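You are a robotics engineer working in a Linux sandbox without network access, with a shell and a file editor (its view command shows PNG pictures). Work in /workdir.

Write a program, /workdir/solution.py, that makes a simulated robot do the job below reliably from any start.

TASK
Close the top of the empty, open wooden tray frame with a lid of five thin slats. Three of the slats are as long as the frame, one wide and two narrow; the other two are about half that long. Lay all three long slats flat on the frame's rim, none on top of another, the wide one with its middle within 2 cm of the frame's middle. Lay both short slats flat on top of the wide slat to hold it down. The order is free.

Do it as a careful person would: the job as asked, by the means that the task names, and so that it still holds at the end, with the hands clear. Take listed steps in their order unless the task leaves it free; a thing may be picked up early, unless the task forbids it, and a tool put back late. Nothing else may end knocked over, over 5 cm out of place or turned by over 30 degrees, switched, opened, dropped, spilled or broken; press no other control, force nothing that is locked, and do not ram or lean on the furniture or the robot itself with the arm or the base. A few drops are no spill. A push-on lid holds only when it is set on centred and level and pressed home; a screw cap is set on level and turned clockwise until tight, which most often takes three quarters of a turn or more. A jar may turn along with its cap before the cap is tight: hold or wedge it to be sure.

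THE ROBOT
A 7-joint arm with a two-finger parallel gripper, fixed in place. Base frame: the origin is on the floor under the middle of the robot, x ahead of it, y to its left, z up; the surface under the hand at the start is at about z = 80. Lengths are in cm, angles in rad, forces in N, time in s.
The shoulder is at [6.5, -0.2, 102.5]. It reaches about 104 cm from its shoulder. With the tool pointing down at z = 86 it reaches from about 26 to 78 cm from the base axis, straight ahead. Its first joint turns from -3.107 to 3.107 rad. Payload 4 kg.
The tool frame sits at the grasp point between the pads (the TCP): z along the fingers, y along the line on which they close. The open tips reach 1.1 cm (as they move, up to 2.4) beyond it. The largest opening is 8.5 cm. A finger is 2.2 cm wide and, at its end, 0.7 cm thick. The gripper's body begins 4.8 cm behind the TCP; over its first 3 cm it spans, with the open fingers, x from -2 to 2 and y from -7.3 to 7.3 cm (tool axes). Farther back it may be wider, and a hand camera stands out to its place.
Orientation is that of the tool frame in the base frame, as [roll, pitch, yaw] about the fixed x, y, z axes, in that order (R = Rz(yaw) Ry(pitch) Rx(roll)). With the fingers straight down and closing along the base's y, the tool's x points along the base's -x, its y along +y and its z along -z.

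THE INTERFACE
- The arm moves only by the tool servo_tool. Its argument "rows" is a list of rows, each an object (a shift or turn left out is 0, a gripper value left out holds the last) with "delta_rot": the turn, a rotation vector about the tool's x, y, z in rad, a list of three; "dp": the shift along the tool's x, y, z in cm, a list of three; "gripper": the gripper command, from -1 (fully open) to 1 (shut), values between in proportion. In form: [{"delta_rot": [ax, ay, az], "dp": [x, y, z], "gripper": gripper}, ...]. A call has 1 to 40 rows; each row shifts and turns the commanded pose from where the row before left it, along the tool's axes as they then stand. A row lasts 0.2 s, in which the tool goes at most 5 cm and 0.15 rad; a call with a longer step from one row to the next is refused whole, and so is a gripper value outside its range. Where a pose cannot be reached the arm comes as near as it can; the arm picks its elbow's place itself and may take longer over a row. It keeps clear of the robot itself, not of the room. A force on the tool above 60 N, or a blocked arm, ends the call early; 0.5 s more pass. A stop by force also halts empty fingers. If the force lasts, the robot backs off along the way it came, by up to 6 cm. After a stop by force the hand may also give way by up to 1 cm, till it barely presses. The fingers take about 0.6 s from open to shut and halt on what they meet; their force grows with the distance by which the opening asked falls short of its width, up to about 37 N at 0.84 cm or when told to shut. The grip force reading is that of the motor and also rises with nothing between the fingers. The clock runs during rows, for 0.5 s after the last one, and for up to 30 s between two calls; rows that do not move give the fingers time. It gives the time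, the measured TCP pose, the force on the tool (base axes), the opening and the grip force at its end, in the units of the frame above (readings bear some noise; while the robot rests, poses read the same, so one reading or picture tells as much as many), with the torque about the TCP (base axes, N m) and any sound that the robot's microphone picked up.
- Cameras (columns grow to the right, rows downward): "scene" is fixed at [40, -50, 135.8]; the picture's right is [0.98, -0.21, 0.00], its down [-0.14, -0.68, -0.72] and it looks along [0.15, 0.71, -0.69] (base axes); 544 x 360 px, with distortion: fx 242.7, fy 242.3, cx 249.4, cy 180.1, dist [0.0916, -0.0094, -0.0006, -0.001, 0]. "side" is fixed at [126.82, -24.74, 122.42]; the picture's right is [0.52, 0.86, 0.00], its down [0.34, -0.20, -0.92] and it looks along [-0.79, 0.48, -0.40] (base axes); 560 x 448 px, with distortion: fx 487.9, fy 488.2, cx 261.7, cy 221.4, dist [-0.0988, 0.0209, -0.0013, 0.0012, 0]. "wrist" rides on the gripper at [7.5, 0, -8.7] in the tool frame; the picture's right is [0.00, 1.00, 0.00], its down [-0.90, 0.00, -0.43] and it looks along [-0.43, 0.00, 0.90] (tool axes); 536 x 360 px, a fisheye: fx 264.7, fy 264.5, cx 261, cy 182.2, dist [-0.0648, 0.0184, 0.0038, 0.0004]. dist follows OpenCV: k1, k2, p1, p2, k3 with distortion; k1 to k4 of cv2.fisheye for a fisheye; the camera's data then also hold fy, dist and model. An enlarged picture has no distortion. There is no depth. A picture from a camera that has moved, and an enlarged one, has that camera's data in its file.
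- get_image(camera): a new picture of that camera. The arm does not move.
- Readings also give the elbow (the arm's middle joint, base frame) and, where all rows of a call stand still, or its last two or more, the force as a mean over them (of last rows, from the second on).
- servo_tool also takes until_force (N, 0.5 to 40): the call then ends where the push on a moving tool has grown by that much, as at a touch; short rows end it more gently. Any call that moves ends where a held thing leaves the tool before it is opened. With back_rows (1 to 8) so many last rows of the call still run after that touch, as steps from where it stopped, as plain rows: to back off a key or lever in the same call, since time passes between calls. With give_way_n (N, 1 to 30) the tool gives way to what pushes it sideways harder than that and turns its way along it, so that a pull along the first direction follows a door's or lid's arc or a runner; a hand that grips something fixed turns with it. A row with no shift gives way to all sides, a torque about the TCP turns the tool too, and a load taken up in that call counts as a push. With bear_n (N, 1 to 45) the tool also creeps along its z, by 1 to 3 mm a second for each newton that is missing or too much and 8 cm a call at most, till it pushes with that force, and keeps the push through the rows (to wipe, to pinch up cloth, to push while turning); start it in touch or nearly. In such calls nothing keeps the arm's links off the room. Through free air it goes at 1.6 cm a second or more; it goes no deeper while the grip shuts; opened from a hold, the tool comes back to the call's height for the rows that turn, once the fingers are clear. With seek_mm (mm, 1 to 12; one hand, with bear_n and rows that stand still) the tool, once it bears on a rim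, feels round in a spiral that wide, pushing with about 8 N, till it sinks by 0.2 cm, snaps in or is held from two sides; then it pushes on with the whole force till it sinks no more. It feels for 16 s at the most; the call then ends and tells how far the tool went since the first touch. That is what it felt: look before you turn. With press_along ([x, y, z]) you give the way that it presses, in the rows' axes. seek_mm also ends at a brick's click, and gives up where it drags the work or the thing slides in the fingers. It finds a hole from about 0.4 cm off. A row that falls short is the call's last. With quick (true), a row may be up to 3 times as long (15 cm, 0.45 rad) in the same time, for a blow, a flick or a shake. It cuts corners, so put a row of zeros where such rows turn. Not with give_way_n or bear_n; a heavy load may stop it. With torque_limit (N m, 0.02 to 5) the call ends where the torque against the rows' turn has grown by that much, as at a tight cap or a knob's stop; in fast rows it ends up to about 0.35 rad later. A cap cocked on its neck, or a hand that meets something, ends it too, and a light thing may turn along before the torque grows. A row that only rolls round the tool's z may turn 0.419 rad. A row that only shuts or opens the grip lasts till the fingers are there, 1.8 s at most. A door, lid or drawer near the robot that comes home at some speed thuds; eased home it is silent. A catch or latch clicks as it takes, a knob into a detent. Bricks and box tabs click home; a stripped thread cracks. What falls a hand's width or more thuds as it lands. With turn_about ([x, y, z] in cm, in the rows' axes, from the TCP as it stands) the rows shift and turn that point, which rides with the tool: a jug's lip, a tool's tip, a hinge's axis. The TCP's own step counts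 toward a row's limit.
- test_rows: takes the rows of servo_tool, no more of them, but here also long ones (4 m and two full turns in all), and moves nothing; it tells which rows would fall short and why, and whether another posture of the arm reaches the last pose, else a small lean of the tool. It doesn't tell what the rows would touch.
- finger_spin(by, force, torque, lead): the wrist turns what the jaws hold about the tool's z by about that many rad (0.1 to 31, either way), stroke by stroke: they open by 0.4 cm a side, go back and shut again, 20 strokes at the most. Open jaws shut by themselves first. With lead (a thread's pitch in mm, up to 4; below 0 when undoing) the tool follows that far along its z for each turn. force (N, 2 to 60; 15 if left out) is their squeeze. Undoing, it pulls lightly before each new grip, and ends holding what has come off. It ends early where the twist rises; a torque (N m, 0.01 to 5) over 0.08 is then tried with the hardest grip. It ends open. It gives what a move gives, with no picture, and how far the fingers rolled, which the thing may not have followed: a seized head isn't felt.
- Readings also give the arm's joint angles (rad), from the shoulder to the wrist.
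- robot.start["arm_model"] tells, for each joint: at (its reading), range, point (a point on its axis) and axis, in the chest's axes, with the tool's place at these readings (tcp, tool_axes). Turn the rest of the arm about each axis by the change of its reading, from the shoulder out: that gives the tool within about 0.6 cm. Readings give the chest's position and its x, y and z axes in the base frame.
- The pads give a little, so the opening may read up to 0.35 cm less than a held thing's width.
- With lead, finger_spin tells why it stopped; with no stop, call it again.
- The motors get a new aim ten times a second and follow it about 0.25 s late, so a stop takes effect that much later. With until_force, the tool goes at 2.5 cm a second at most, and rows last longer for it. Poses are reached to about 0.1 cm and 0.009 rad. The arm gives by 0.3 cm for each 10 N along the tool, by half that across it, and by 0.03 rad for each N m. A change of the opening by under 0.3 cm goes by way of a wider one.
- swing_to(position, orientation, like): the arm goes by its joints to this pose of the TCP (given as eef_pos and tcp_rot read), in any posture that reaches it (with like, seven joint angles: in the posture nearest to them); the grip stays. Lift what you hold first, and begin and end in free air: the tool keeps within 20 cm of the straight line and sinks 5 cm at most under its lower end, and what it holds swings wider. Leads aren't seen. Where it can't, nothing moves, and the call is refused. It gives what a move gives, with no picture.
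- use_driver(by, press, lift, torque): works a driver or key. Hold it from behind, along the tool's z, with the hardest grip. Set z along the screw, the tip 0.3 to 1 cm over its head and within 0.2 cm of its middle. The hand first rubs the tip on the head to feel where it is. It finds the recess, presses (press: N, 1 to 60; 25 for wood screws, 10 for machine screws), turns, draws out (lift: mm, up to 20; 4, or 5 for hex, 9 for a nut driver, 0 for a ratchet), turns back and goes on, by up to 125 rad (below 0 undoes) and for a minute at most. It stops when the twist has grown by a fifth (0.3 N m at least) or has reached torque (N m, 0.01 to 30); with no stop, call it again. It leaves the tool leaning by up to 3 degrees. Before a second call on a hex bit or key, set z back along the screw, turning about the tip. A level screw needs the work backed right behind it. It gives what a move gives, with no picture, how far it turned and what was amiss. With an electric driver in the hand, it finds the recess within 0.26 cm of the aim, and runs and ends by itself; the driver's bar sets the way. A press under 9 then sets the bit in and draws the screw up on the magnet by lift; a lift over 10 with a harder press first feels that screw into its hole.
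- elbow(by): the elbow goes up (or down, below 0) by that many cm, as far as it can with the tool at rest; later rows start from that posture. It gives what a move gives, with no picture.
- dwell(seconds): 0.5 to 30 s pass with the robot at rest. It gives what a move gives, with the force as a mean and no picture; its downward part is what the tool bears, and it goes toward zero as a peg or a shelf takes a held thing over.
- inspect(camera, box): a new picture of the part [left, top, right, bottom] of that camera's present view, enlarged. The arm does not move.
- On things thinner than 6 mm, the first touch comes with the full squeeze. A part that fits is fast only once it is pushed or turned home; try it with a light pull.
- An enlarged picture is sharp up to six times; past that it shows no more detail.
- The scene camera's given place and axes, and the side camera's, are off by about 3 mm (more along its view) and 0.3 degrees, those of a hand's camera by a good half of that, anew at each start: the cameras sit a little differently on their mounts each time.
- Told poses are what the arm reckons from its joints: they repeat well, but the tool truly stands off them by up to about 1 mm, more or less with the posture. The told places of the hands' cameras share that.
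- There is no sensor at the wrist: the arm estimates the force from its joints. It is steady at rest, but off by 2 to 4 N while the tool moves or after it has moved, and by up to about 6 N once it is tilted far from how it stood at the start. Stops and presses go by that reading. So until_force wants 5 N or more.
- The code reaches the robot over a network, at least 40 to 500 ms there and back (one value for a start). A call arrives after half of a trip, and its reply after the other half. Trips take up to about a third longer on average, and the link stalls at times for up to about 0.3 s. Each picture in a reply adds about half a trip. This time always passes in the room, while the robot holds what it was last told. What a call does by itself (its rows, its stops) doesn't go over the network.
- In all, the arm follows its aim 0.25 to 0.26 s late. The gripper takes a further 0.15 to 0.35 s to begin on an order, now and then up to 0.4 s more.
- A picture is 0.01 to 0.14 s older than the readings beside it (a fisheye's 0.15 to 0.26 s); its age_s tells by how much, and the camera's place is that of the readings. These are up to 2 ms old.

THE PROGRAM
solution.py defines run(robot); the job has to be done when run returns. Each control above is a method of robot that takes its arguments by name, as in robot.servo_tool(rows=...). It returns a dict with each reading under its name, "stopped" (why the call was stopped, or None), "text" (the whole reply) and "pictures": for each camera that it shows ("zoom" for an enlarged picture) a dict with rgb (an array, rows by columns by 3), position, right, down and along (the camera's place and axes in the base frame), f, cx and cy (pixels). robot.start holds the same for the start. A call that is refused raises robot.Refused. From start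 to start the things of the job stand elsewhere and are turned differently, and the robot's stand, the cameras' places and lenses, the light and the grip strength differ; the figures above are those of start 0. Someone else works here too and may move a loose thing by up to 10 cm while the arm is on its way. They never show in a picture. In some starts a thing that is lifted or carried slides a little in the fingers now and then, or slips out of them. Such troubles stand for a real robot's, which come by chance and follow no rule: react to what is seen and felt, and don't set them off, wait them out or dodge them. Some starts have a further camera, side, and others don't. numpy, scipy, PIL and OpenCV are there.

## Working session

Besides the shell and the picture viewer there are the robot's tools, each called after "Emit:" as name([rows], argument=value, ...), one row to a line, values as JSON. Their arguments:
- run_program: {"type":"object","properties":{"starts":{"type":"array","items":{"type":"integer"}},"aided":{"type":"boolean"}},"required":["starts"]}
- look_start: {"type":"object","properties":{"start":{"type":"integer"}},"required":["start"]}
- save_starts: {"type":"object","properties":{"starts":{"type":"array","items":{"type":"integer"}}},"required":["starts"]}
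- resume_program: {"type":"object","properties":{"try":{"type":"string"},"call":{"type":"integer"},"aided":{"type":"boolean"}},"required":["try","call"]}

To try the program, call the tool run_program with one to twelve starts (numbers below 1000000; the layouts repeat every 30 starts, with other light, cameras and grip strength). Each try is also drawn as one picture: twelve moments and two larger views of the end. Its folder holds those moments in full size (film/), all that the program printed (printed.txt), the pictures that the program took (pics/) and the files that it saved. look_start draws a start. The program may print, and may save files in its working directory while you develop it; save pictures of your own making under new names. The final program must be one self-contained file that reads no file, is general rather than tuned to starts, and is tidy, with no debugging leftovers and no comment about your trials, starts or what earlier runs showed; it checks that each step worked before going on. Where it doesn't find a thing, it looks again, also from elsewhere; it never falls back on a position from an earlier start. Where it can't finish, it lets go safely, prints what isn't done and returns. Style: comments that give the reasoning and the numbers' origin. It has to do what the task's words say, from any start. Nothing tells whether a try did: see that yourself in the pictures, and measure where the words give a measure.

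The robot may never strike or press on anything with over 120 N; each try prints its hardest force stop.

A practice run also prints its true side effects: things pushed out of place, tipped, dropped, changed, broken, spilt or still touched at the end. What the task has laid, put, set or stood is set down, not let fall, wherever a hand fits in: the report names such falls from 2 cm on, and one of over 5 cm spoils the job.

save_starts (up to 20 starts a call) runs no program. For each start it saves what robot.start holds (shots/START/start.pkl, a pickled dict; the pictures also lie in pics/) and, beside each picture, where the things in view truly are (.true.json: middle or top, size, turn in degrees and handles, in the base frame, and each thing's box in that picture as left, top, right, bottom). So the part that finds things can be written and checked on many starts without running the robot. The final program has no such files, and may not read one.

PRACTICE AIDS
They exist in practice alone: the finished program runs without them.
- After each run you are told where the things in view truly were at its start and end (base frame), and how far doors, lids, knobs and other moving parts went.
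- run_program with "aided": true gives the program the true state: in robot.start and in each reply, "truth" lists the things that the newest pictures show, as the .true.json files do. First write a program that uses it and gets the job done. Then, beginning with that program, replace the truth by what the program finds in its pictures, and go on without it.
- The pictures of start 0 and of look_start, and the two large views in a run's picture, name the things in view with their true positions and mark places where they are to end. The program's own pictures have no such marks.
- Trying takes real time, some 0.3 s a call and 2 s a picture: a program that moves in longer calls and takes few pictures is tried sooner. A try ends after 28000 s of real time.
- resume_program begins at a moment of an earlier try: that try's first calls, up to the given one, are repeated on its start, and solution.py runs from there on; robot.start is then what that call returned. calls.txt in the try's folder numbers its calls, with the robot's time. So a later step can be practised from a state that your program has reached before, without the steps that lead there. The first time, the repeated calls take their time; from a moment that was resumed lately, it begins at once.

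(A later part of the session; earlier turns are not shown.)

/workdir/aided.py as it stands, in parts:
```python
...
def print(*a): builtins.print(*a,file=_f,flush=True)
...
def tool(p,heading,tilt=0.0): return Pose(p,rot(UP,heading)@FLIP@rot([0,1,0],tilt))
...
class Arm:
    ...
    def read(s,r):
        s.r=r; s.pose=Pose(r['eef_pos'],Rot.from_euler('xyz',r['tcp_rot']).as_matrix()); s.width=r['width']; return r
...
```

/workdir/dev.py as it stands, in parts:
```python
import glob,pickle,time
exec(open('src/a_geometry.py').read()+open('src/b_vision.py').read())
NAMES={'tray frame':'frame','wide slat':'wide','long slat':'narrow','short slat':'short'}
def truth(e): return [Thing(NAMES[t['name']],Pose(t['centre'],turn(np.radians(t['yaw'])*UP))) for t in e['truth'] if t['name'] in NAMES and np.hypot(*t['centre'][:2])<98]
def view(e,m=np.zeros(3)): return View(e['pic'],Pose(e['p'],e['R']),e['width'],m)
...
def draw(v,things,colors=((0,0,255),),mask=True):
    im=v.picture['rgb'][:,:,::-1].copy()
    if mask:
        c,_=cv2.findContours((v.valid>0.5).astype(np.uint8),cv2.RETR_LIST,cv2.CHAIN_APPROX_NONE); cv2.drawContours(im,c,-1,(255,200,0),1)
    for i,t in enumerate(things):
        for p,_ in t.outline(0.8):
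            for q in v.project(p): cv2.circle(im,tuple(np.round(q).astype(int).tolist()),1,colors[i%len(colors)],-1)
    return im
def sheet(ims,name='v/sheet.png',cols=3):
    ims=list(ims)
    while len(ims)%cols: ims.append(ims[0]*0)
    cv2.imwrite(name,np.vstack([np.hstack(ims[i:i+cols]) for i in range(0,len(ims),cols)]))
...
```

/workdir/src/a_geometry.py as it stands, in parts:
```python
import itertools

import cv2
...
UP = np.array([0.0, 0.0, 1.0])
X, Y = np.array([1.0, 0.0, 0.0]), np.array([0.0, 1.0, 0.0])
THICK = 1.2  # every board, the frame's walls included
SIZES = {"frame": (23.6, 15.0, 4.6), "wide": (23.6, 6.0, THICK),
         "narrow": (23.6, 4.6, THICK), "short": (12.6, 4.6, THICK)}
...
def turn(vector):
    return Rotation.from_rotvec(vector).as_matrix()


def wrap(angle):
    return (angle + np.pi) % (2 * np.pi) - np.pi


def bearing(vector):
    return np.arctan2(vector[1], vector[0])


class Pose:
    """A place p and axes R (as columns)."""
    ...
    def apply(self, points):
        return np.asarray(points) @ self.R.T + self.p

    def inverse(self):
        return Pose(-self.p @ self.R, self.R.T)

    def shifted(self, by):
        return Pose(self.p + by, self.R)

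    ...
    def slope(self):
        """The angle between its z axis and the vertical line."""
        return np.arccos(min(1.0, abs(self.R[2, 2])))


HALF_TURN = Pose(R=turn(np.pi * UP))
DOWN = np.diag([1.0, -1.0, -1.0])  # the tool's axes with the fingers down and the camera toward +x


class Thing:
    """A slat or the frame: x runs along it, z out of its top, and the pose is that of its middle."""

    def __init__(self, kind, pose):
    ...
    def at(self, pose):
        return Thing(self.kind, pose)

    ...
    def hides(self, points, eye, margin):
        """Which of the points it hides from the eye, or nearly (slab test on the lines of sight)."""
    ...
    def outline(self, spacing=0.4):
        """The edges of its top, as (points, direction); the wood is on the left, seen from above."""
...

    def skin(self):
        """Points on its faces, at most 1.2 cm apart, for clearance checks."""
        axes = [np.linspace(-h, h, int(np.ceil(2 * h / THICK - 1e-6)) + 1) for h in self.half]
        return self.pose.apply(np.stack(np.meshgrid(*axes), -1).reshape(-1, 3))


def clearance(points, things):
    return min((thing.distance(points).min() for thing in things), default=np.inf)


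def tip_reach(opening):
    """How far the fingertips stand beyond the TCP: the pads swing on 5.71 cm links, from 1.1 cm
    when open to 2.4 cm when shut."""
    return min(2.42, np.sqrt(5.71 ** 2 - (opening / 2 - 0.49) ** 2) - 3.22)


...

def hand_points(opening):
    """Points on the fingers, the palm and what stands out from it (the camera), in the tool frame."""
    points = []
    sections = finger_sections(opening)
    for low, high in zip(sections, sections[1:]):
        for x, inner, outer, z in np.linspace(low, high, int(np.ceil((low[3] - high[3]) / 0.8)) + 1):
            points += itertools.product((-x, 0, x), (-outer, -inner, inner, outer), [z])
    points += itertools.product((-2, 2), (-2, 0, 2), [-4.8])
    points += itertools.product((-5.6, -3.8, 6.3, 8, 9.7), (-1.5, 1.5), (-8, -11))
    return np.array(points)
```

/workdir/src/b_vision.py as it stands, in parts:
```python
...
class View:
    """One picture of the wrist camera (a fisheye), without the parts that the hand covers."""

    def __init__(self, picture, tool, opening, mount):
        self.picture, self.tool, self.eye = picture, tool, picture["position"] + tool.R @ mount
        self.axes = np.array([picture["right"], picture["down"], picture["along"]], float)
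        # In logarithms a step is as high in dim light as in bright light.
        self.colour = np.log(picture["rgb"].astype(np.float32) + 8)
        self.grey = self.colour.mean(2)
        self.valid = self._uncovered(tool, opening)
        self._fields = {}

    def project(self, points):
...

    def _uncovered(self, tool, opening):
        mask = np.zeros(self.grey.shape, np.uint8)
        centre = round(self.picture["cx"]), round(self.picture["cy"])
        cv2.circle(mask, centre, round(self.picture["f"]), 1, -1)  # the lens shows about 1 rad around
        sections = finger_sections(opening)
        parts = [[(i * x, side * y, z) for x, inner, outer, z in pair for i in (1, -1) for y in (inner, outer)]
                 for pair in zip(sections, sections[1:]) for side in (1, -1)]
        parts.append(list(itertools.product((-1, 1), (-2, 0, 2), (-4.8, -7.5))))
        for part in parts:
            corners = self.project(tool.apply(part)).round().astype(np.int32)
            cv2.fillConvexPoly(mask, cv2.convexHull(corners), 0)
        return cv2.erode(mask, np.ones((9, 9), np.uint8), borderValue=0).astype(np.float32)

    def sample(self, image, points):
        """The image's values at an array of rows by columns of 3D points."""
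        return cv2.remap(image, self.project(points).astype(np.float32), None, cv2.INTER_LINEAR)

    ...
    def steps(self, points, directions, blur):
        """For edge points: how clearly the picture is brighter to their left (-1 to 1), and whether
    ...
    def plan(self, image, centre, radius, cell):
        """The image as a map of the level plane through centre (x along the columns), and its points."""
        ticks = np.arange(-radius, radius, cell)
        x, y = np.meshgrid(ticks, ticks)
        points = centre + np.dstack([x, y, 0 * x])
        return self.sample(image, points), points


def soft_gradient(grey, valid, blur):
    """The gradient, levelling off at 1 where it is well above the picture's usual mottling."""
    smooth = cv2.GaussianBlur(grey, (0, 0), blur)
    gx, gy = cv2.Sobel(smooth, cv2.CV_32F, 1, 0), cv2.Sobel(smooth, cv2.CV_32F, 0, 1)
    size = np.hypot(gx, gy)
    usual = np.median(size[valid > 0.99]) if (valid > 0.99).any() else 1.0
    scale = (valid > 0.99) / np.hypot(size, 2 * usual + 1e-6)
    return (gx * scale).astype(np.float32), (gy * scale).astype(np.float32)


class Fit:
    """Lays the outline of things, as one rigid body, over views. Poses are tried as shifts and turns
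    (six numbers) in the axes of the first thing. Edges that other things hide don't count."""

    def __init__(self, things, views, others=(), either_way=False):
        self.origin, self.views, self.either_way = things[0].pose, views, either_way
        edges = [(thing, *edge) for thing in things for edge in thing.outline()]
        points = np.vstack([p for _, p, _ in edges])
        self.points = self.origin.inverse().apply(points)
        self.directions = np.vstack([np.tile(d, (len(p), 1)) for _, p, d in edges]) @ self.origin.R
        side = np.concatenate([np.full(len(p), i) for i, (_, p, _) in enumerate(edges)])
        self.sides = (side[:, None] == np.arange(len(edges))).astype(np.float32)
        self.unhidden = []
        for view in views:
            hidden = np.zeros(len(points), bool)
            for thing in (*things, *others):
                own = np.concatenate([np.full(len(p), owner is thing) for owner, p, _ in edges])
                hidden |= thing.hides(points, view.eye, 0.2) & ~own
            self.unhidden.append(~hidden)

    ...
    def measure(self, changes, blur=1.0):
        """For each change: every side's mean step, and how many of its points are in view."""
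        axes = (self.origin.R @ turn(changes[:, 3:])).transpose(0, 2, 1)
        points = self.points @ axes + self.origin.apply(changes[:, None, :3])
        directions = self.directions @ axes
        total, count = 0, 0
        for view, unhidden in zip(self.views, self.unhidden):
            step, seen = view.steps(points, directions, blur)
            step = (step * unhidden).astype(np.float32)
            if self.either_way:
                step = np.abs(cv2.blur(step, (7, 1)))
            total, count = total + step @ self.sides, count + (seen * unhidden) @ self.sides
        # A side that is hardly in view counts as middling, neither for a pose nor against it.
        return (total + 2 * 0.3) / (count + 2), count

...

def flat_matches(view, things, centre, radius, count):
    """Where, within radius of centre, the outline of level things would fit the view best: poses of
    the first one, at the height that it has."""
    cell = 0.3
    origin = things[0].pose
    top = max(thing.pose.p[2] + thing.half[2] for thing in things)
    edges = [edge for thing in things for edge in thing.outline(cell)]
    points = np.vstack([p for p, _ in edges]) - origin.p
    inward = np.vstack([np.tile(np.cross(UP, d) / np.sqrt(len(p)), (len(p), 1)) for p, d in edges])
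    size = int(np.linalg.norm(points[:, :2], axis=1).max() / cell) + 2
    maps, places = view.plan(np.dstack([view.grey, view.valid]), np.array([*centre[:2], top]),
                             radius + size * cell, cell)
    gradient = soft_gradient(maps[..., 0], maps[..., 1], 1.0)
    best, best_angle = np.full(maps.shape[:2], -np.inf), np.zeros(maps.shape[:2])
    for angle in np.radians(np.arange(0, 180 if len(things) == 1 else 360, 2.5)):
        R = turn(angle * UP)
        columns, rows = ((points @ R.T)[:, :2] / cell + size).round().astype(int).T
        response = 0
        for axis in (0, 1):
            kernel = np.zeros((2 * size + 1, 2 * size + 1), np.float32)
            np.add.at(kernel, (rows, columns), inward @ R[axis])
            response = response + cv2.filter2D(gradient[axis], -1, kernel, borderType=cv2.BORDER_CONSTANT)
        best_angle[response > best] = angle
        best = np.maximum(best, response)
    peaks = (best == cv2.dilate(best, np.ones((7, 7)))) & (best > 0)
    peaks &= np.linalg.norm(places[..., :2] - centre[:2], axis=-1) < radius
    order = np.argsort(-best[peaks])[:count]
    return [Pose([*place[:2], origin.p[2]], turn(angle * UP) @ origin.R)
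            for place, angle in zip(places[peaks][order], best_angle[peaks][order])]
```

View /workdir/v/sheet.png

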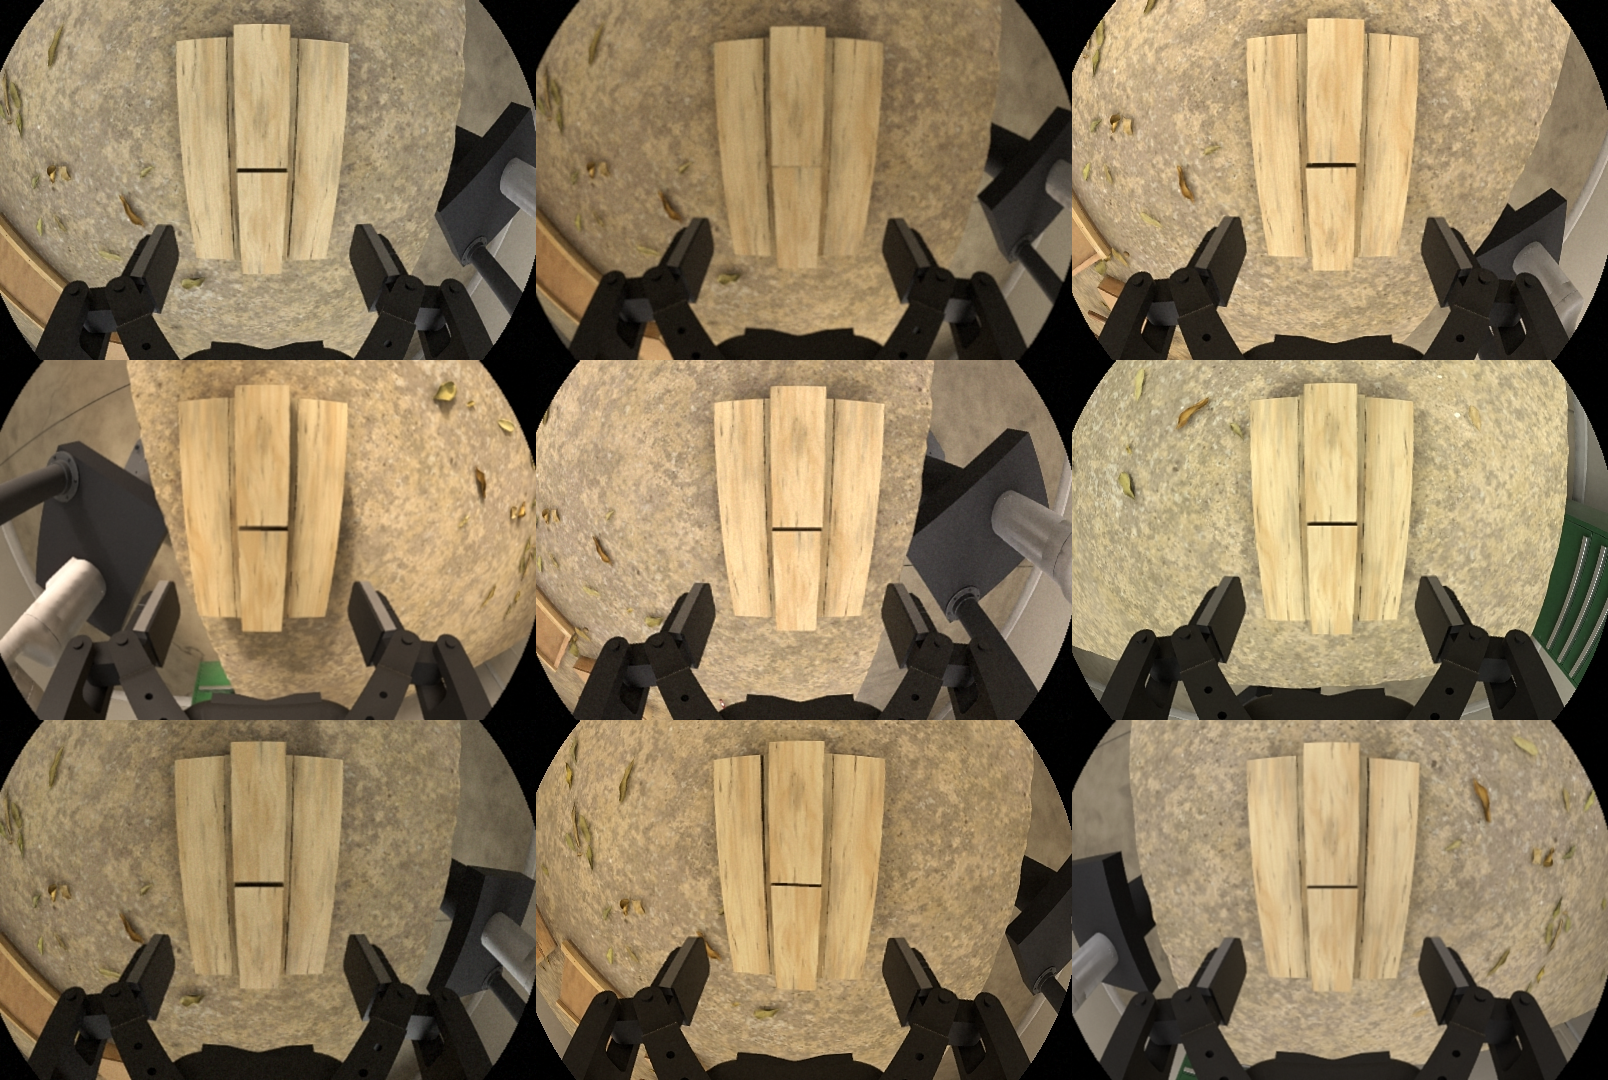

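```bash
cd /workdir && cat > t5.py <<'E'
exec(open('dev.py').read())
ims=[]
def litter(v,things,centre,radius=20):
    maps,pts=v.plan(np.dstack([v.colour,v.valid]),centre,radius,0.25)
    ok=maps[...,3]>0.99
    flat=pts.reshape(-1,3)
    for t in things: ok&=~t.hides(flat,v.eye,0.7).reshape(ok.shape)
    c=cv2.GaussianBlur(maps[...,:3],(0,0),1.0)
    hue=np.dstack([c[...,0]-c[...,2],c[...,1]-(c[...,0]+c[...,2])/2])
    d=hue-np.median(hue[ok],0)
    d/=1.5*np.median(np.abs(d[ok]),0)
    odd=(np.linalg.norm(d,axis=-1)>4)&ok
    odd=cv2.morphologyEx(odd.astype(np.uint8),cv2.MORPH_OPEN,np.ones((2,2),np.uint8))>0
    return pts[odd]
for d in sorted(glob.glob('runs/00[67]*/log.pkl'))[:9]:
    L=pickle.load(open(d,'rb'))
    E=[e for e in L if e['tag']=='slat']
    if not E: continue
    e=E[2 if len(E)>2 else 0]; v=view(e); c=v.tool.apply([-1.5,0,15]); c[2]=80.2
    P=litter(v,truth(e),c); im=draw(v,[],mask=False)
    for q in v.project(P): cv2.circle(im,tuple(np.round(q).astype(int).tolist()),0,(255,0,0),-1)
    ims.append(im)
sheet(ims[:9])
E
python3 t5.py
```

```text
(no output)
```

View /workdir/v/sheet.png

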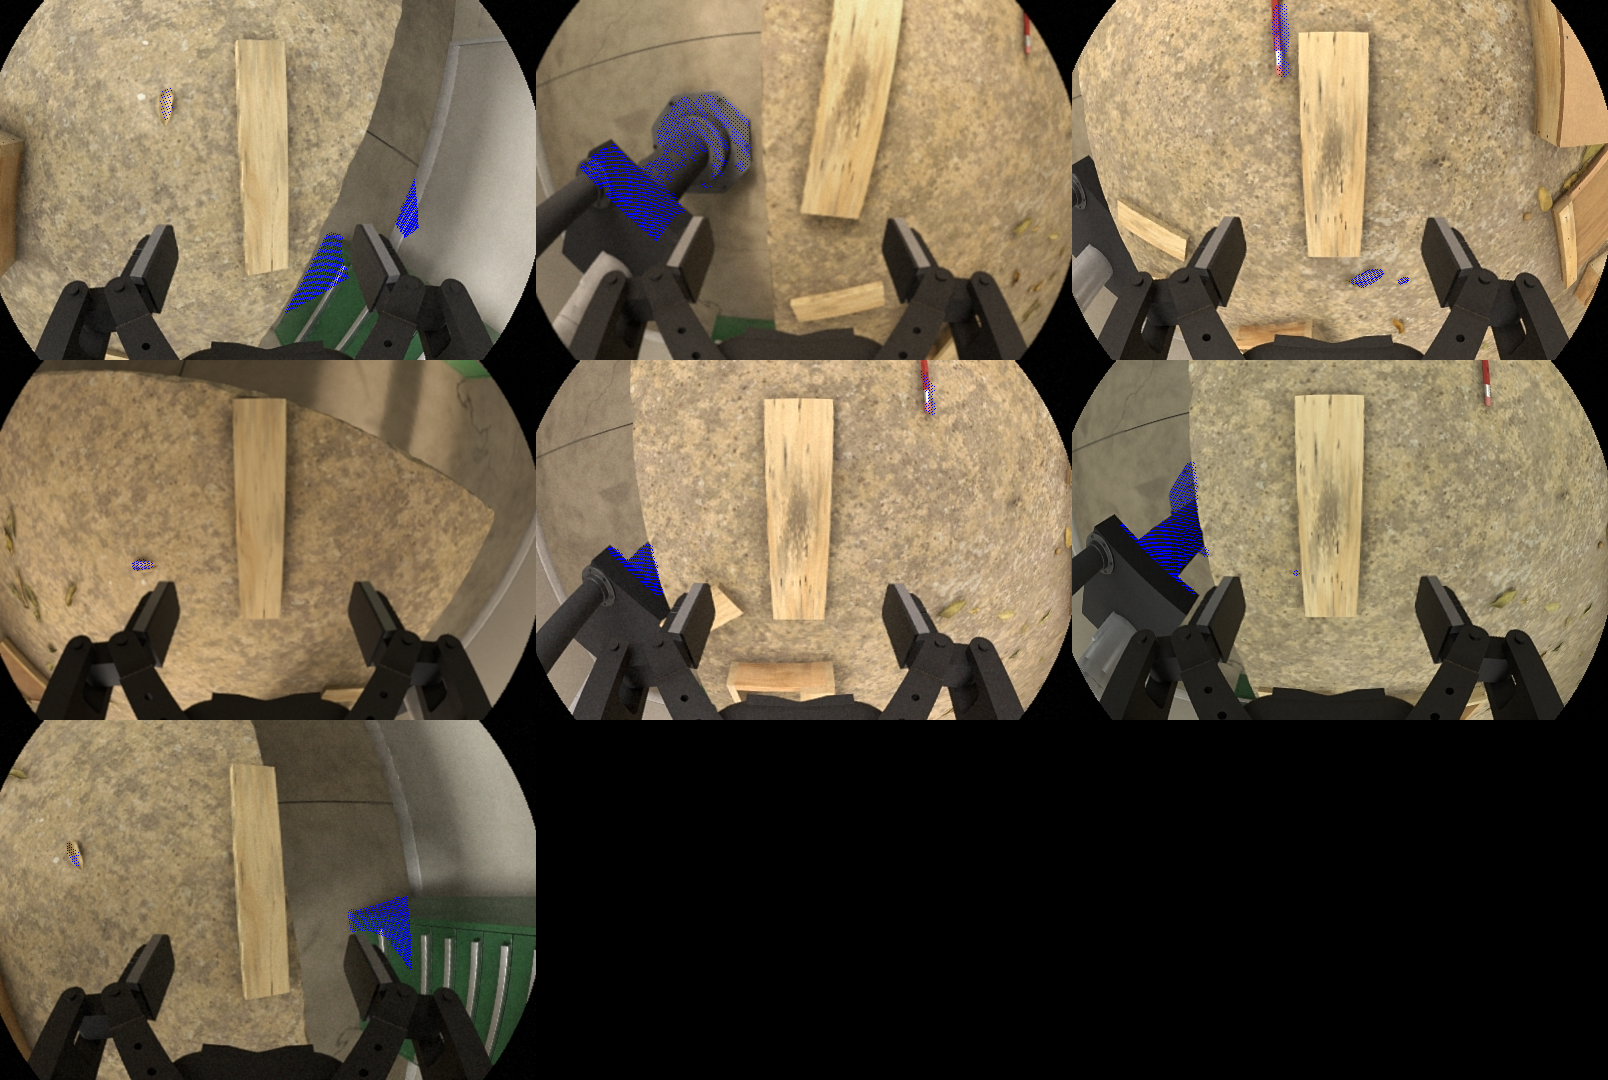

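```bash
cd /workdir && python3 - <<'E'
import re
a=open('src/a_geometry.py').read()
a=a.replace('''            points += itertools.product((-x, 0, x), (-outer, -inner, inner, outer), [z])
''','''            across = np.linspace(inner, outer, 3)
            points += itertools.product((-x, 0, x), (*across, *-across), [z])
''')
a=a.replace('''def hand_points(opening):''','''@functools.lru_cache
def hand_points(opening):''').replace("import itertools\n","import functools\nimport itertools\n")
a=a.replace('''        return np.arccos(min(1.0, abs(self.R[2, 2])))
''','''        return np.arccos(min(1.0, abs(self.R[2, 2])))

    def level(self, height):
        """The same place and direction, seen from above, but flat and at this height."""
        return Pose([*self.p[:2], height], turn(bearing(self.R[:, 0]) * UP))

    def rolled(self, angle, pivot):
        """Turned about a line along its x, through the point pivot of its own axes."""
        return self @ Pose(pivot, turn(angle * X)) @ Pose(-np.array(pivot))
''')
open('src/a_geometry.py','w').write(a)

b=open('src/b_vision.py').read()
b=b.replace('''    """One picture of the wrist camera (a fisheye), without the parts that the hand covers."""

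    def __init__(self, picture, tool, opening, mount):''','''    """One picture of the wrist camera (a fisheye), without the parts that the hand and a held slat
    cover. mount is how far the camera stands off its told place, in the tool's axes."""

    def __init__(self, picture, tool, opening, mount, held=None):''')
b=b.replace("self._uncovered(tool, opening)\n","self._uncovered(tool, opening, held)\n").replace("def _uncovered(self, tool, opening):","def _uncovered(self, tool, opening, held):")
b=b.replace('''        for part in parts:
            corners = self.project(tool.apply(part)).round().astype(np.int32)
''','''        for points in [tool.apply(part) for part in parts] + ([held.skin()] if held else []):
            corners = self.project(points).round().astype(np.int32)
''')
b=b.replace('''        return self.sample(image, points), points

''','''        return self.sample(image, points), points

    def litter(self, centre, things):
        """Points on the bench around centre whose hue is not the bench's: leaves, a pencil."""
        maps, points = self.plan(np.dstack([self.colour, self.valid]), centre, 20, 0.25)
        bare = maps[..., 3] > 0.99
        for thing in things:
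            bare &= ~thing.hides(points.reshape(-1, 3), self.eye, 0.7).reshape(bare.shape)
        red, green, blue = cv2.split(cv2.GaussianBlur(maps[..., :3], (0, 0), 1.0))
        hue = np.dstack([red - blue, green - (red + blue) / 2])
        hue -= np.median(hue[bare], axis=0)
        # 1.5 median deviations are one standard deviation; four of these stand out from the mottling.
        odd = bare & (np.linalg.norm(hue / (1.5 * np.median(np.abs(hue[bare]), axis=0)), axis=-1) > 4)
        return points[cv2.morphologyEx(odd.astype(np.uint8), cv2.MORPH_OPEN, np.ones((2, 2))) > 0]

''')
b=b.replace("def __init__(self, things, views, others=(), either_way=False):\n        self.origin, self.views, self.either_way = things[0].pose, views, either_way","def __init__(self, things, views, others=()):\n        self.origin, self.views = things[0].pose, views")
b=b.replace('''            if self.either_way:
                step = np.abs(cv2.blur(step, (7, 1)))
''','')
open('src/b_vision.py','w').write(b)
E
cat > src/c_arm.py <<'E'


# ---------------------------------------------------------------- the arm

class Setback(Exception):
    """A step did not work; the job looks again and goes on."""


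class Stuck(Exception):
    """The job cannot be finished."""


class Arm:
    """Moves the tool on paths that are straight in six polar numbers about the shoulder: distance,
    azimuth, height, heading (of the tool's x, from straight outward) and two for the lean. On such
    paths the arm stays within its reach and its last joint, which follows the heading, within its range."""

    WRIST = 31.0  # from the TCP back to where the wrist's axes meet
    REACH = 72.0  # from the shoulder to that point; upper arm and forearm together are 73.5 long
    HEADING = 2.5  # the last joint turns 3.05 either way

    def __init__(self, robot):
        self.robot, start = robot, robot.start
        first, second = start["arm_model"]["point"][:2]
        self.shoulder = start["chest position"] + np.array([*first[:2], second[2]]) @ start["chest axes"]
        self._read(start)
        self.aim = self.pose  # the commanded pose, from which the next rows count

    def _read(self, reply):
        self.pose = Pose(reply["eef_pos"], Rotation.from_euler("xyz", reply["tcp_rot"]).as_matrix())
        self.opening, self.last_joint = reply["width"], reply["joint angles"][6]

    def split(self, pose):
        fingers, outward = pose.R[:, 2], pose.p - self.shoulder
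        axis = np.array([fingers[1], -fingers[0], 0])
        lean = axis / np.sinc(np.arccos(np.clip(-fingers[2], -1, 1)) / np.pi)
        azimuth = bearing(outward)
        heading = wrap(bearing(turn(-lean) @ pose.R[:, 0]) - azimuth)
        return np.array([np.hypot(*outward[:2]), azimuth, pose.p[2], heading, *(lean @ turn(azimuth * UP))[:2]])

    def join(self, numbers):
        distance, azimuth, height, heading, *lean = numbers
        around = turn(azimuth * UP)
        return Pose([*(self.shoulder + distance * around[:, 0])[:2], height],
                    around @ turn([*lean, 0]) @ turn(heading * UP) @ DOWN)

    def heading(self, pose):
        return self.split(pose)[3]

    def stretch(self, pose):
        return np.linalg.norm(pose.p - self.WRIST * pose.R[:, 2] - self.shoulder)

    def reaches(self, pose):
        # With the elbow bent to its stop the wrist is 26 from the shoulder.
        return 27 < self.stretch(pose) < self.REACH and abs(self.heading(pose)) < self.HEADING

    def drawn_in(self, pose):
        """The pose, brought toward the robot as far as the reach demands."""
        inward = (self.shoulder - pose.p) * [1, 1, 0]
        for _ in range(100):
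            if self.stretch(pose) < self.REACH + 0.6:
                break
            pose = pose.shifted(0.2 * inward / np.linalg.norm(inward))
        return pose

    def path(self, start, goals, step):
        """Poses from start through the goals, at most step apart and within a row's turn."""
        poses, here = [start], self.split(start)
        # Near half a turn, only the last joint tells which way round the hand has to go back.
        if abs(here[3]) > self.HEADING:
            here[3] = self.last_joint + wrap(here[3] - self.last_joint)
        for there in (self.split(self.drawn_in(goal)) for goal in goals):
            change = there - here
            length = np.linalg.norm(change[:3] * [1, max(here[0], there[0]), 1])
            angle = abs(change[1] + change[3]) + np.hypot(*change[4:]) + abs(change[1]) * 0.5
            count = int(np.ceil(max(length / step, angle / 0.13, 1)))
            poses += [self.drawn_in(self.join(numbers)) for numbers in np.linspace(here, there, count + 1)[1:]]
            here = there
        return poses

    def move(self, *goals, step=3.5, opening=None, touch=None, rest=0):
        """Goes through the goals. With touch it stops at that push; it returns whether it was stopped."""
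        poses = self.path(self.aim, goals, step)
        poses += poses[-1:] * rest
        rows = []
        for before, after in zip(poses, poses[1:]):
            change = before.inverse() @ after
            rows.append({"dp": change.p.tolist(), "delta_rot": Rotation.from_matrix(change.R).as_rotvec().tolist()})
        if opening is not None:
            rows[0]["gripper"] = float(1 - 2 * opening / OPEN)
        for first in range(0, len(rows), 40):
            reply = self.robot.servo_tool(rows=rows[first:first + 40], **({"until_force": touch} if touch else {}))
            self._read(reply)
            if reply["stopped"]:
                # After a stop the robot takes the measured pose for the commanded one.
                self.aim = self.pose
                if not touch:
                    raise Setback(reply["stopped"])
                return True
        error = poses[-1].inverse() @ self.pose
        if np.linalg.norm(error.p) > 1.0:
            self.aim = self.pose
            raise Setback("the arm fell short of a pose")
        # Taking over a part of the error keeps small differences from adding up over many calls.
        self.aim = poses[-1] @ Pose(0.3 * error.p, turn(0.3 * Rotation.from_matrix(error.R).as_rotvec()))
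        return False

    def grip(self, opening):
        self.move(self.aim, opening=opening, rest=2)

    def feel(self, goal, slack):
        """Goes gently to the goal or to a touch, and returns whether it came within slack of the goal.
        The force is only estimated, so an early stop counts once it repeats at the same place."""
        left = np.inf
        while True:
            self.move(goal, step=0.25, touch=7)
            before, left = left, np.linalg.norm(goal.p - self.pose.p)
            if left < slack or left > before - 0.2:
                return left < slack
E
cat > src/d_eyes.py <<'E'


# ---------------------------------------------------------------- where things are

class Scene:
    """Keeps the poses of the frame and the slats, and takes the pictures that tell them."""

    def __init__(self, robot, arm):
        self.robot, self.arm = robot, arm
        self.bench, self.mount = BENCH, np.zeros(3)
        self.frame, self.slats = None, []

    def others(self, *things):
        return [other for other in (self.frame, *self.slats) if other and other not in things]

    def top(self, *but):
        """The height of the highest thing; before any is known, that of the finished lid."""
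        return max((thing.skin()[:, 2].max() for thing in self.others(*but)), default=self.bench + 7)

    def rise(self):
        """Lifts the empty hand till its tips clear everything, at first straight up and slowly."""
        arm, needed = self.arm, self.top() + 4.5 - self.arm.aim.p[2]
        if needed > 0.5:
            arm.move(arm.aim.shifted(min(needed, 2) * UP), arm.aim.shifted(needed * UP), step=1.5)

    def travel(self, goal, opening):
        """Takes the empty hand to the goal, over the top of everything."""
        self.rise()
        above = goal.shifted(max(0, self.top() + 4.5 - goal.p[2]) * UP)
        self.arm.move(above, goal, opening=opening, rest=1)

    def snap(self, held=None):
        picture = self.robot.get_image(camera="wrist")["pictures"]["wrist"]
        return View(picture, self.arm.pose, self.arm.opening, self.mount, held)

    def look_at(self, pose, height=15, heading=None):
        """From 15 cm a long slat just fills the picture's height. The hand leans where it is far out."""
        arm = self.arm
        azimuth = bearing(pose.p - arm.shoulder)
        if heading is None:
            heading = wrap(2 * (bearing(pose.R[:, 0]) - azimuth)) / 2
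        for lean in np.arange(0, 0.7, 0.07):
            axes = arm.join([0, azimuth, 0, heading, 0, -lean]).R
            tool = Pose(pose.p + axes @ [1.5, 0, -height], axes)
            if arm.reaches(tool):
                break
        self.travel(tool, OPEN)
        return self.snap()

    def survey(self, kinds, known=()):
        """Sweeps the bench from high up till it has a thing of each of the kinds, besides the known ones."""
        arm, views, guesses = self.arm, [], []
        # Three views cover the bench ahead and to the left; the last two look farther round.
        azimuths = sorted((-0.3, 0.45, 1.2), reverse=arm.split(arm.aim)[1] > 0.45)
        for azimuth in (*azimuths, -1.05, 1.9):
            self.travel(arm.join([46, azimuth, self.bench + 42, 0, 0, -0.35]), OPEN)
            views.append(self.snap())
            centre = arm.join([58, azimuth, self.bench, 0, 0, 0]).p
            for kind in sorted(set(kinds)):
                thing = Thing(kind, Pose([0, 0, self.bench + SIZES[kind][2] / 2]))
                guesses += map(thing.at, flat_matches(views[-1], [thing], centre, 45, 6))
            if len(views) >= 3:
                found = self._choose(guesses, views, list(kinds), list(known))
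                if len(found) == len(kinds):
                    return found
        raise Stuck("not all of these are to be seen: " + ", ".join(kinds))

    def _choose(self, guesses, views, kinds, known):
        """The guesses that fit all views best and don't overlap. The frame comes first, as its walls
        look like slats; other frames, stored out of the arm's reach, are not meant."""
        found = []
        for frames, limit in ((True, 80), (False, 95)):
            rated = []
            for guess in guesses:
                if (guess.kind == "frame") == frames and self.arm.split(guess.pose)[0] < limit:
                    fit = Fit([guess], views, known + found)
                    rated.append(fit.best([0.25, 0.25, 0, 0, 0, 0.02], tries=60, blurs=(1.5,)))
            for match in sorted(rated, key=lambda match: -match.rank):
                thing = match.things[0]
                if thing.kind in kinds and match.mean > 0.5 and match.rank > 0.6 and not overlaps(thing, known + found):
                    kinds.remove(thing.kind)
                    found.append(thing)
        return found

    def calibrate(self):
        """The camera sits a few mm off its told place. Seen with the hand turned one way and the other,
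        the frame seems to stand off by that much in opposite directions."""
        frame, rows, seen = self.frame, [], []
        for heading in (np.pi / 2, -np.pi / 2):
            view = self.look_at(frame.pose.shifted(3 * UP), heading=heading)
            self.follow([frame], view, exact=True)
            match = Fit([frame], [view], self.slats).best([0.2, 0.2, 0.3, 0, 0, 0.01], blurs=(1.5, 1, 1))
            rows.append(np.hstack([np.eye(3), -view.tool.R]))
            seen.append(match.things[0].pose)
        # The mount accounts for up to 0.5 cm of the difference in height; the rest is the bench's.
        rise = np.mean([pose.p[2] for pose in seen]) - frame.pose.p[2]
        rise -= np.clip(rise, -0.5, 0.5)
        rows.append([0, 0, 1, 0, 0, 0])
        values = np.hstack([seen[0].p, seen[1].p, frame.pose.p[2] + rise])
        place, mount = np.split(np.linalg.lstsq(np.vstack(rows), values, rcond=None)[0], 2)
        if np.linalg.norm(mount) > 1.0:
            return False  # more than a mount is off: the frame was moved between the two looks
        self.bench, self.mount = self.bench + rise, self.mount + mount
        for slat in self.slats:
            slat.pose = slat.pose.shifted(rise * UP)
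        skew = wrap(2 * (bearing(seen[1].R[:, 0]) - bearing(seen[0].R[:, 0]))) / 2
        frame.pose = Pose(place, turn(skew / 2 * UP) @ seen[0].R)
        return True

    def follow(self, things, view, exact=False):
        """Moves the frame and the slats on it to where the view shows them, if that is clearly elsewhere.
        Returns whether they were moved, and how well they are seen."""
        others, spread = self.others(*things), [0.4, 0.4, 0, 0, 0, 0.025]
        fit = Fit(things, [view], others)
        old, best = fit.match(np.zeros(6)), fit.best(spread)
        if best.mean < 0.7:
            for pose in flat_matches(view, things, things[0].pose.p, 13, 3):
                shift = pose @ things[0].pose.inverse()
                match = Fit([t.at(shift @ t.pose) for t in things], [view], others).best(spread)
                if match.mean > max(0.55, best.mean + 0.15):
                    best = match
        way = np.abs(best.things[0].skin() - things[0].skin()).max()
        moved = exact or (way > 0.45 and best.mean > max(0.55, old.mean + 0.15))
        if moved:
            for thing, new in zip(things, best.things):
                thing.pose = new.pose
        return moved, best.mean

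    def levels(self):
        """The heights at which a slat's middle can lie flat: on the bench, the rim, or a slat on either."""
        rim = SIZES["frame"][2]
        return self.bench + THICK / 2 + np.array([0, THICK, rim, rim + THICK, rim + 2 * THICK])

    def _settle(self, slat, view, others):
        """The best pose near the slat's. It is flat at one of the levels unless a tilt fits clearly better."""
        def flat(thing):
            height = min(self.levels(), key=lambda level: abs(level - thing.pose.p[2]))
            return Fit([thing.at(thing.pose.level(height))], [view], others).best([0.5, 0.4, 0, 0, 0, 0.03])

        first = flat(slat)
        start = first.things[0] if first.mean > 0.7 else slat
        free = Fit([start], [view], others).best([0.7, 0.4, 0.8, 0.12, 0.1, 0.03], tries=400)
        level = max(first, flat(free.things[0]), key=lambda match: match.rank)
        return free if free.rank > level.rank + 0.1 else level

    def locate(self, slat, view, radius):
        """Sets the slat's pose from the view, searching within radius if it isn't plainly where it was.
        Returns whether it was seen."""
        others = self.others(slat)
        best = self._settle(slat, view, others)
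        if best.mean < 0.75 or best.weakest < 0.3:
            # A slat that leans on the frame has its middle between the bench and the rim.
            for height in (self.levels()[[0, 2, 3]].tolist() + [self.bench + 3]):
                flat = slat.at(slat.pose.level(height))
                for pose in flat_matches(view, [flat], slat.pose.p, radius, 2):
                    match = self._settle(slat.at(pose), view, others)
                    if match.rank > best.rank + 0.05 and match.weakest > 0.2 and not overlaps(match.things[0], others):
                        best = match
        if best.mean > 0.6:
            slat.pose = best.things[0].pose
        return best.mean > 0.6

    def find(self, slat):
        """Looks till the slat is seen right below the hand: from higher up if it isn't there, then
        all over the bench. Returns the last view."""
        misses = 0
        for _ in range(8):
            was = slat.pose.p
            view = self.look_at(slat.pose, 26 if misses % 3 == 1 else 15)
            if not self.locate(slat, view, 22 if misses % 3 == 1 else 14):
                misses += 1
                if misses % 3 == 2:
                    slat.pose = self.survey([slat.kind], self.others(slat))[0].pose
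                    misses += 1
            elif misses % 3 == 0 and np.linalg.norm(slat.pose.p - was) < 3:
                return view
            else:
                misses = 0
        raise Stuck(f"a {slat.kind} slat is not to be found")
E
```

```text
(no output)
```

```bash
cd /workdir && python3 - <<'E'
a=open('src/a_geometry.py').read()
a=a.replace('''        """Points on its faces, at most 1.2 cm apart, for clearance checks."""
        axes = [np.linspace(-h, h, int(np.ceil(2 * h / THICK - 1e-6)) + 1) for h in self.half]
''','''        """Points on and in it, at most 1.2 cm apart, for clearance checks."""
        axes = [np.linspace(-h, h, 2 * int(np.ceil(h / THICK)) + 1) for h in self.half]
''').replace("def skin(","def body(")
a=a.replace('''def tip_reach(''','''def overlaps(thing, others):
    return clearance(thing.body(), others) < -0.45


def tip_reach(''')
a=a.replace('''THICK = 1.2  #''','''BENCH = 80.0  # about; the first looks at the frame correct it
OPEN = 8.5  # the gripper's largest opening
THICK = 1.2  #''')
a=a.replace("import functools\n","import collections\nimport functools\n")
open('src/a_geometry.py','w').write(a)
b=open('src/b_vision.py').read().replace(".skin()",".body()")
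i=b.index("class Fit:"); j=b.index("def flat_matches")
b=b[:i]+'''# How well things fit at their poses: the mean step of the sides in view (0.8 to 0.9 for a slat that lies
# free, under 0.5 on bare bench), that of the weakest side, and both in one figure.
Match = collections.namedtuple("Match", "things mean weakest rank")


class Fit:
    """Lays the outline of things, as one rigid body, over views. Poses are tried as changes: a shift and
    a turn (six numbers) in the axes of the first thing. Edges that other things hide don't count."""

    def __init__(self, things, views, others=()):
        self.things, self.origin, self.views = things, things[0].pose, views
        edges = [(thing, *edge) for thing in things for edge in thing.outline()]
        points = np.vstack([p for _, p, _ in edges])
        self.points = self.origin.inverse().apply(points)
        self.directions = np.vstack([np.tile(d, (len(p), 1)) for _, p, d in edges]) @ self.origin.R
        side = np.concatenate([np.full(len(p), i) for i, (_, p, _) in enumerate(edges)])
        self.sides = (side[:, None] == np.arange(len(edges))).astype(np.float32)
        self.unhidden = []
        for view in views:
            hidden = np.zeros(len(points), bool)
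            for thing in (*things, *others):
                own = np.concatenate([np.full(len(p), owner is thing) for owner, p, _ in edges])
                hidden |= thing.hides(points, view.eye, 0.2) & ~own
            self.unhidden.append(~hidden)

    def measure(self, changes, blur):
        """For each change: every side's mean step, and how many of its points are in view."""
        axes = (self.origin.R @ turn(changes[:, 3:])).transpose(0, 2, 1)
        points = self.points @ axes + self.origin.apply(changes[:, None, :3])
        directions = self.directions @ axes
        total, count = 0, 0
        for view, unhidden in zip(self.views, self.unhidden):
            step, seen = view.steps(points, directions, blur)
            total, count = total + (step * unhidden) @ self.sides, count + (seen * unhidden) @ self.sides
        # A side that is hardly in view counts as middling, neither for a pose nor against it.
        return (total + 2 * 0.3) / (count + 2), count

    def match(self, change, blur=1.0):
        shift = self.origin @ Pose(change[:3], turn(change[3:])) @ self.origin.inverse()
        things = [thing.at(shift @ thing.pose) for thing in self.things]
        means, counts = (values[0] for values in self.measure(change[None], blur))
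        shown = counts >= 5
        if shown.sum() < 3:
            return Match(things, 0, 0, 0)
        mean, weakest = np.average(means[shown], weights=np.sqrt(counts[shown])), means[shown].min()
        return Match(things, mean, weakest, mean + 0.3 * weakest)

    def best(self, spread, tries=200, blurs=(3.0, 2.0, 1.0)):
        """The best match nearby, by the cross-entropy method from coarse to fine. spread is how far each
        of the six numbers may be off; a slight pull keeps those that the views leave open where they are."""
        spread = np.array(spread, float)
        free = spread > 0
        # The root of a side's length as its weight leaves the short ends a fair say.
        weights = np.sqrt(self.sides.T @ np.mean(self.unhidden, axis=0))
        weights /= weights.sum() + 1e-9
        rng = np.random.default_rng(0)
        mean, cover = np.zeros(free.sum()), np.eye(free.sum())
        for blur in np.repeat(blurs, 4):
            draws = rng.multivariate_normal(mean, cover, tries)
            draws[0], draws[1] = mean, 0
            changes = np.zeros((tries, 6))
            changes[:, free] = draws * spread[free]
            scores = self.measure(changes, blur)[0] @ weights - 0.004 * (draws ** 2).sum(1)
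            order = np.argsort(-scores)[:max(12, tries // 16)]
            mean = draws[order[:4]].mean(0)
            cover = 0.2 * cover + 0.8 * (draws[order] - mean).T @ (draws[order] - mean) / len(order)
        return self.match(changes[order[0]], blurs[-1])


'''+b[j:]
open('src/b_vision.py','w').write(b)
d=open('src/d_eyes.py').read().replace(".skin()",".body()")
i=d.index("        misses = 0\n")
d=d[:i]+'''        for _ in range(4):
            was = slat.pose.p
            view = self.look_at(slat.pose)
            if self.locate(slat, view, 14):
                if np.linalg.norm(slat.pose.p - was) < 3:
                    return view
            elif not self.locate(slat, self.look_at(slat.pose, 26), 22):
                slat.pose = self.survey([slat.kind], self.others(slat))[0].pose
        raise Stuck(f"a {slat.kind} slat is not to be found")
'''
open('src/d_eyes.py','w').write(d)
E
cat > dev.py <<'E'
import glob,pickle,time
exec(''.join(open(f).read() for f in sorted(glob.glob('src/*.py'))))
NAMES={'tray frame':'frame','wide slat':'wide','long slat':'narrow','short slat':'short'}
def truth(e): return [Thing(NAMES[t['name']],Pose(t['centre'],turn(np.radians(t['yaw'])*UP))) for t in e['truth'] if t['name'] in NAMES and np.hypot(*t['centre'][:2])<98]
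def view(e,m=np.zeros(3),held=None): return View(e['pic'],Pose(e['p'],e['R']),e['width'],m,held)
def mount(L):
    E=[]
    for e in L:
        if e['tag']!='slat': continue
        v=view(e); aim=v.tool.apply([-1.5,0,15]); t=min(truth(e),key=lambda t:np.linalg.norm(t.pose.p-aim))
        if t.pose.p[2]>80.7 or np.linalg.norm((t.pose.p-aim)[:2])>3: continue
        E.append((t.pose.p-Fit([t],[v]).best([.3,.3,.3,0,0,.02]).things[0].pose.p)@v.tool.R)
    return np.median(E,0)
def draw(v,things,colors=((0,0,255),),mask=True):
    im=v.picture['rgb'][:,:,::-1].copy()
    if mask:
        c,_=cv2.findContours((v.valid>0.5).astype(np.uint8),cv2.RETR_LIST,cv2.CHAIN_APPROX_NONE); cv2.drawContours(im,c,-1,(255,200,0),1)
    for i,t in enumerate(things):
        for p,_ in t.outline(0.8):
            for q in v.project(p): cv2.circle(im,tuple(np.round(q).astype(int).tolist()),1,colors[i%len(colors)],-1)
    return im
def sheet(ims,name='v/sheet.png',cols=3):
    ims=list(ims)
    while len(ims)%cols: ims.append(ims[0]*0)
    cv2.imwrite(name,np.vstack([np.hstack(ims[i:i+cols]) for i in range(0,len(ims),cols)]))
def off(a,b):
    D=b.inverse()@a; return np.r_[D.p,np.degrees(wrap(2*bearing(D.R[:,0]))/2)]
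class Stub:
    start=pickle.load(open('shots/0/start.pkl','rb'))
np.set_printoptions(precision=2,suppress=True,linewidth=200)
E
cat > t1.py <<'E'
exec(open('dev.py').read())
for d in sorted(glob.glob('runs/00[67]*/log.pkl')):
    L=pickle.load(open(d,'rb'))
    if len(L)<3: continue
    S=Scene(Stub,Arm(Stub)); V=[view(e) for e in L[:3]]; it=iter(V)
    S.travel=lambda *a:None; S.snap=lambda:next(it)
    T={}
    for e in L[:3]:
        for t in truth(e): T[tuple(t.pose.p)]=t
    T=list(T.values()); t0=time.time()
    log=[]; ob=Fit.best
    def best(s,*a,**k):
        m=ob(s,*a,**k); log.append(m); return m
    Fit.best=best
    try: F=S.survey(['frame','wide','narrow','narrow','short','short'])
    except StopIteration: F=[]
    Fit.best=ob
    ok=lambda f:any(t.kind==f.kind and np.linalg.norm(t.pose.p-f.pose.p)<1.2 for t in T)
    fa=sorted([m for m in log if not ok(m.things[0])],key=lambda m:-m.rank)
    free=[m for m in fa if not overlaps(m.things[0],T)]
    print(d[9:16],'%.0fs'%(time.time()-t0),' '.join(f"{f.kind[:2]}{'' if ok(f) else '!!'} {m.mean:.2f}/{m.weakest:.2f}" for f in F for m in log if m.things[0] is f),'| false',*[f"{m.things[0].kind[:2]} {m.mean:.2f}/{m.weakest:.2f}" for m in fa[:1]+free[:1]])
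E
python3 t1.py
```

```text
start0/ 9s fr 0.85/0.43 na 0.90/0.82 sh 0.89/0.85 sh 0.88/0.83 wi 0.88/0.80 na 0.76/0.54 | false sh 0.75/0.03 na 0.53/0.25
start11 9s  | false wi 0.69/0.53 fr 0.48/-0.08
start13 9s fr 0.90/0.76 na 0.91/0.85 sh 0.90/0.85 wi 0.88/0.83 sh 0.88/0.79 na 0.78/0.68 | false sh 0.74/0.02 sh 0.46/0.25
start16 9s fr 0.89/0.59 wi 0.88/0.83 na 0.88/0.82 sh 0.86/0.78 sh 0.84/0.66 na 0.77/0.53 | false sh 0.75/0.03 na 0.63/0.19
start2/ 10s fr 0.93/0.85 sh 0.90/0.82 sh 0.88/0.82 wi 0.89/0.78 na 0.86/0.78 na 0.85/0.60 | false na 0.72/0.33 na 0.72/0.33
start24 11s fr 0.85/0.28 na 0.89/0.86 wi 0.89/0.83 sh 0.88/0.85 sh 0.84/0.81 na 0.83/0.68 | false sh 0.73/0.12 sh 0.48/0.21
start27 11s fr 0.70/-0.10 sh 0.88/0.78 wi 0.84/0.82 sh 0.86/0.72 na 0.83/0.78 na!! 0.76/0.63 | false wi 0.76/0.73 sh 0.38/0.17
start4/ 11s fr 0.84/0.55 na 0.89/0.82 sh 0.88/0.82 sh 0.89/0.80 wi 0.87/0.81 na 0.80/0.58 | false sh 0.71/0.05 wi 0.41/0.18
start5/ 11s fr 0.90/0.72 wi 0.91/0.88 sh 0.90/0.88 na 0.89/0.84 sh 0.86/0.75 na 0.79/0.44 | false na 0.63/0.43 sh 0.52/0.21
start7/ 11s fr 0.79/0.50 sh 0.86/0.79 na 0.85/0.80 wi 0.86/0.76 sh 0.85/0.75 na 0.77/0.37 | false sh 0.70/-0.02 na 0.48/0.16
start8/ 11s fr 0.84/0.40 wi 0.90/0.82 sh 0.89/0.81 na 0.90/0.75 sh 0.85/0.73 na 0.85/0.56 | false sh 0.73/0.04 wi 0.47/0.32
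```

```bash
cd /workdir && cat > t6.py <<'E'
exec(open('dev.py').read())
ims=[]
for s in (11,27,2):
    L=pickle.load(open(f'runs/007_start{s}/log.pkl','rb'))
    for e in L[:3]:
        v=view(e); ims.append(draw(v,truth(e),mask=False))
        print(s,[(t.kind,round(m.mean,2),round(m.weakest,2)) for t in truth(e) for m in [Fit([t],[v]).best([.25,.25,0,0,0,.02],blurs=(1.5,1.0))]])
sheet(ims)
E
python3 t6.py
```

```text
11 [('narrow', np.float64(0.79), np.float64(0.63)), ('frame', np.float64(0.75), np.float64(0.27)), ('narrow', np.float64(0.86), np.float64(0.82)), ('wide', np.float64(0.84), np.float64(0.76)), ('short', np.float64(0.84), np.float64(0.74)), ('short', np.float64(0.88), np.float64(0.83))]
11 [('narrow', np.float64(0.85), np.float64(0.83)), ('frame', np.float64(0.86), np.float64(0.5)), ('narrow', np.float64(0.87), np.float64(0.8)), ('wide', 0, 0), ('short', np.float64(0.87), np.float64(0.81)), ('short', np.float64(0.85), np.float64(0.78))]
11 [('narrow', np.float64(0.84), np.float64(0.54)), ('frame', np.float64(0.83), np.float64(0.31)), ('narrow', np.float64(0.89), np.float64(0.81)), ('wide', 0, 0), ('short', np.float64(0.89), np.float64(0.84)), ('short', 0, 0)]
27 [('narrow', 0, 0), ('frame', 0, 0), ('narrow', 0, 0), ('wide', np.float64(0.89), np.float64(0.83)), ('short', 0, 0), ('short', 0, 0)]
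27 [('narrow', np.float64(0.7), np.float64(0.46)), ('frame', np.float64(0.71), np.float64(-0.09)), ('narrow', np.float64(0.78), np.float64(0.7)), ('wide', np.float64(0.88), np.float64(0.79)), ('short', 0, 0), ('short', np.float64(0.86), np.float64(0.71))]
27 [('narrow', np.float64(0.76), np.float64(0.56)), ('frame', np.float64(0.82), np.float64(0.21)), ('narrow', np.float64(0.83), np.float64(0.81)), ('wide', np.float64(0.84), np.float64(0.74)), ('short', np.float64(0.88), np.float64(0.78)), ('short', 0, 0)]
2 [('narrow', np.float64(0.88), np.float64(0.85)), ('frame', np.float64(0.91), np.float64(0.77)), ('narrow', np.float64(0.83), np.float64(0.62)), ('wide', np.float64(0.89), np.float64(0.82)), ('short', 0, 0), ('short', np.float64(0.88), np.float64(0.83))]
2 [('narrow', np.float64(0.84), np.float64(0.8)), ('frame', np.float64(0.93), np.float64(0.69)), ('narrow', np.float64(0.85), np.float64(0.66)), ('wide', np.float64(0.86), np.float64(0.72)), ('short', np.float64(0.87), np.float64(0.77)), ('short', 0, 0)]
2 [('narrow', np.float64(0.81), np.float64(0.64)), ('frame', 0, 0), ('narrow', np.float64(0.85), np.float64(0.53)), ('wide', 0, 0), ('short', np.float64(0.9), np.float64(0.87)), ('short', 0, 0)]
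```

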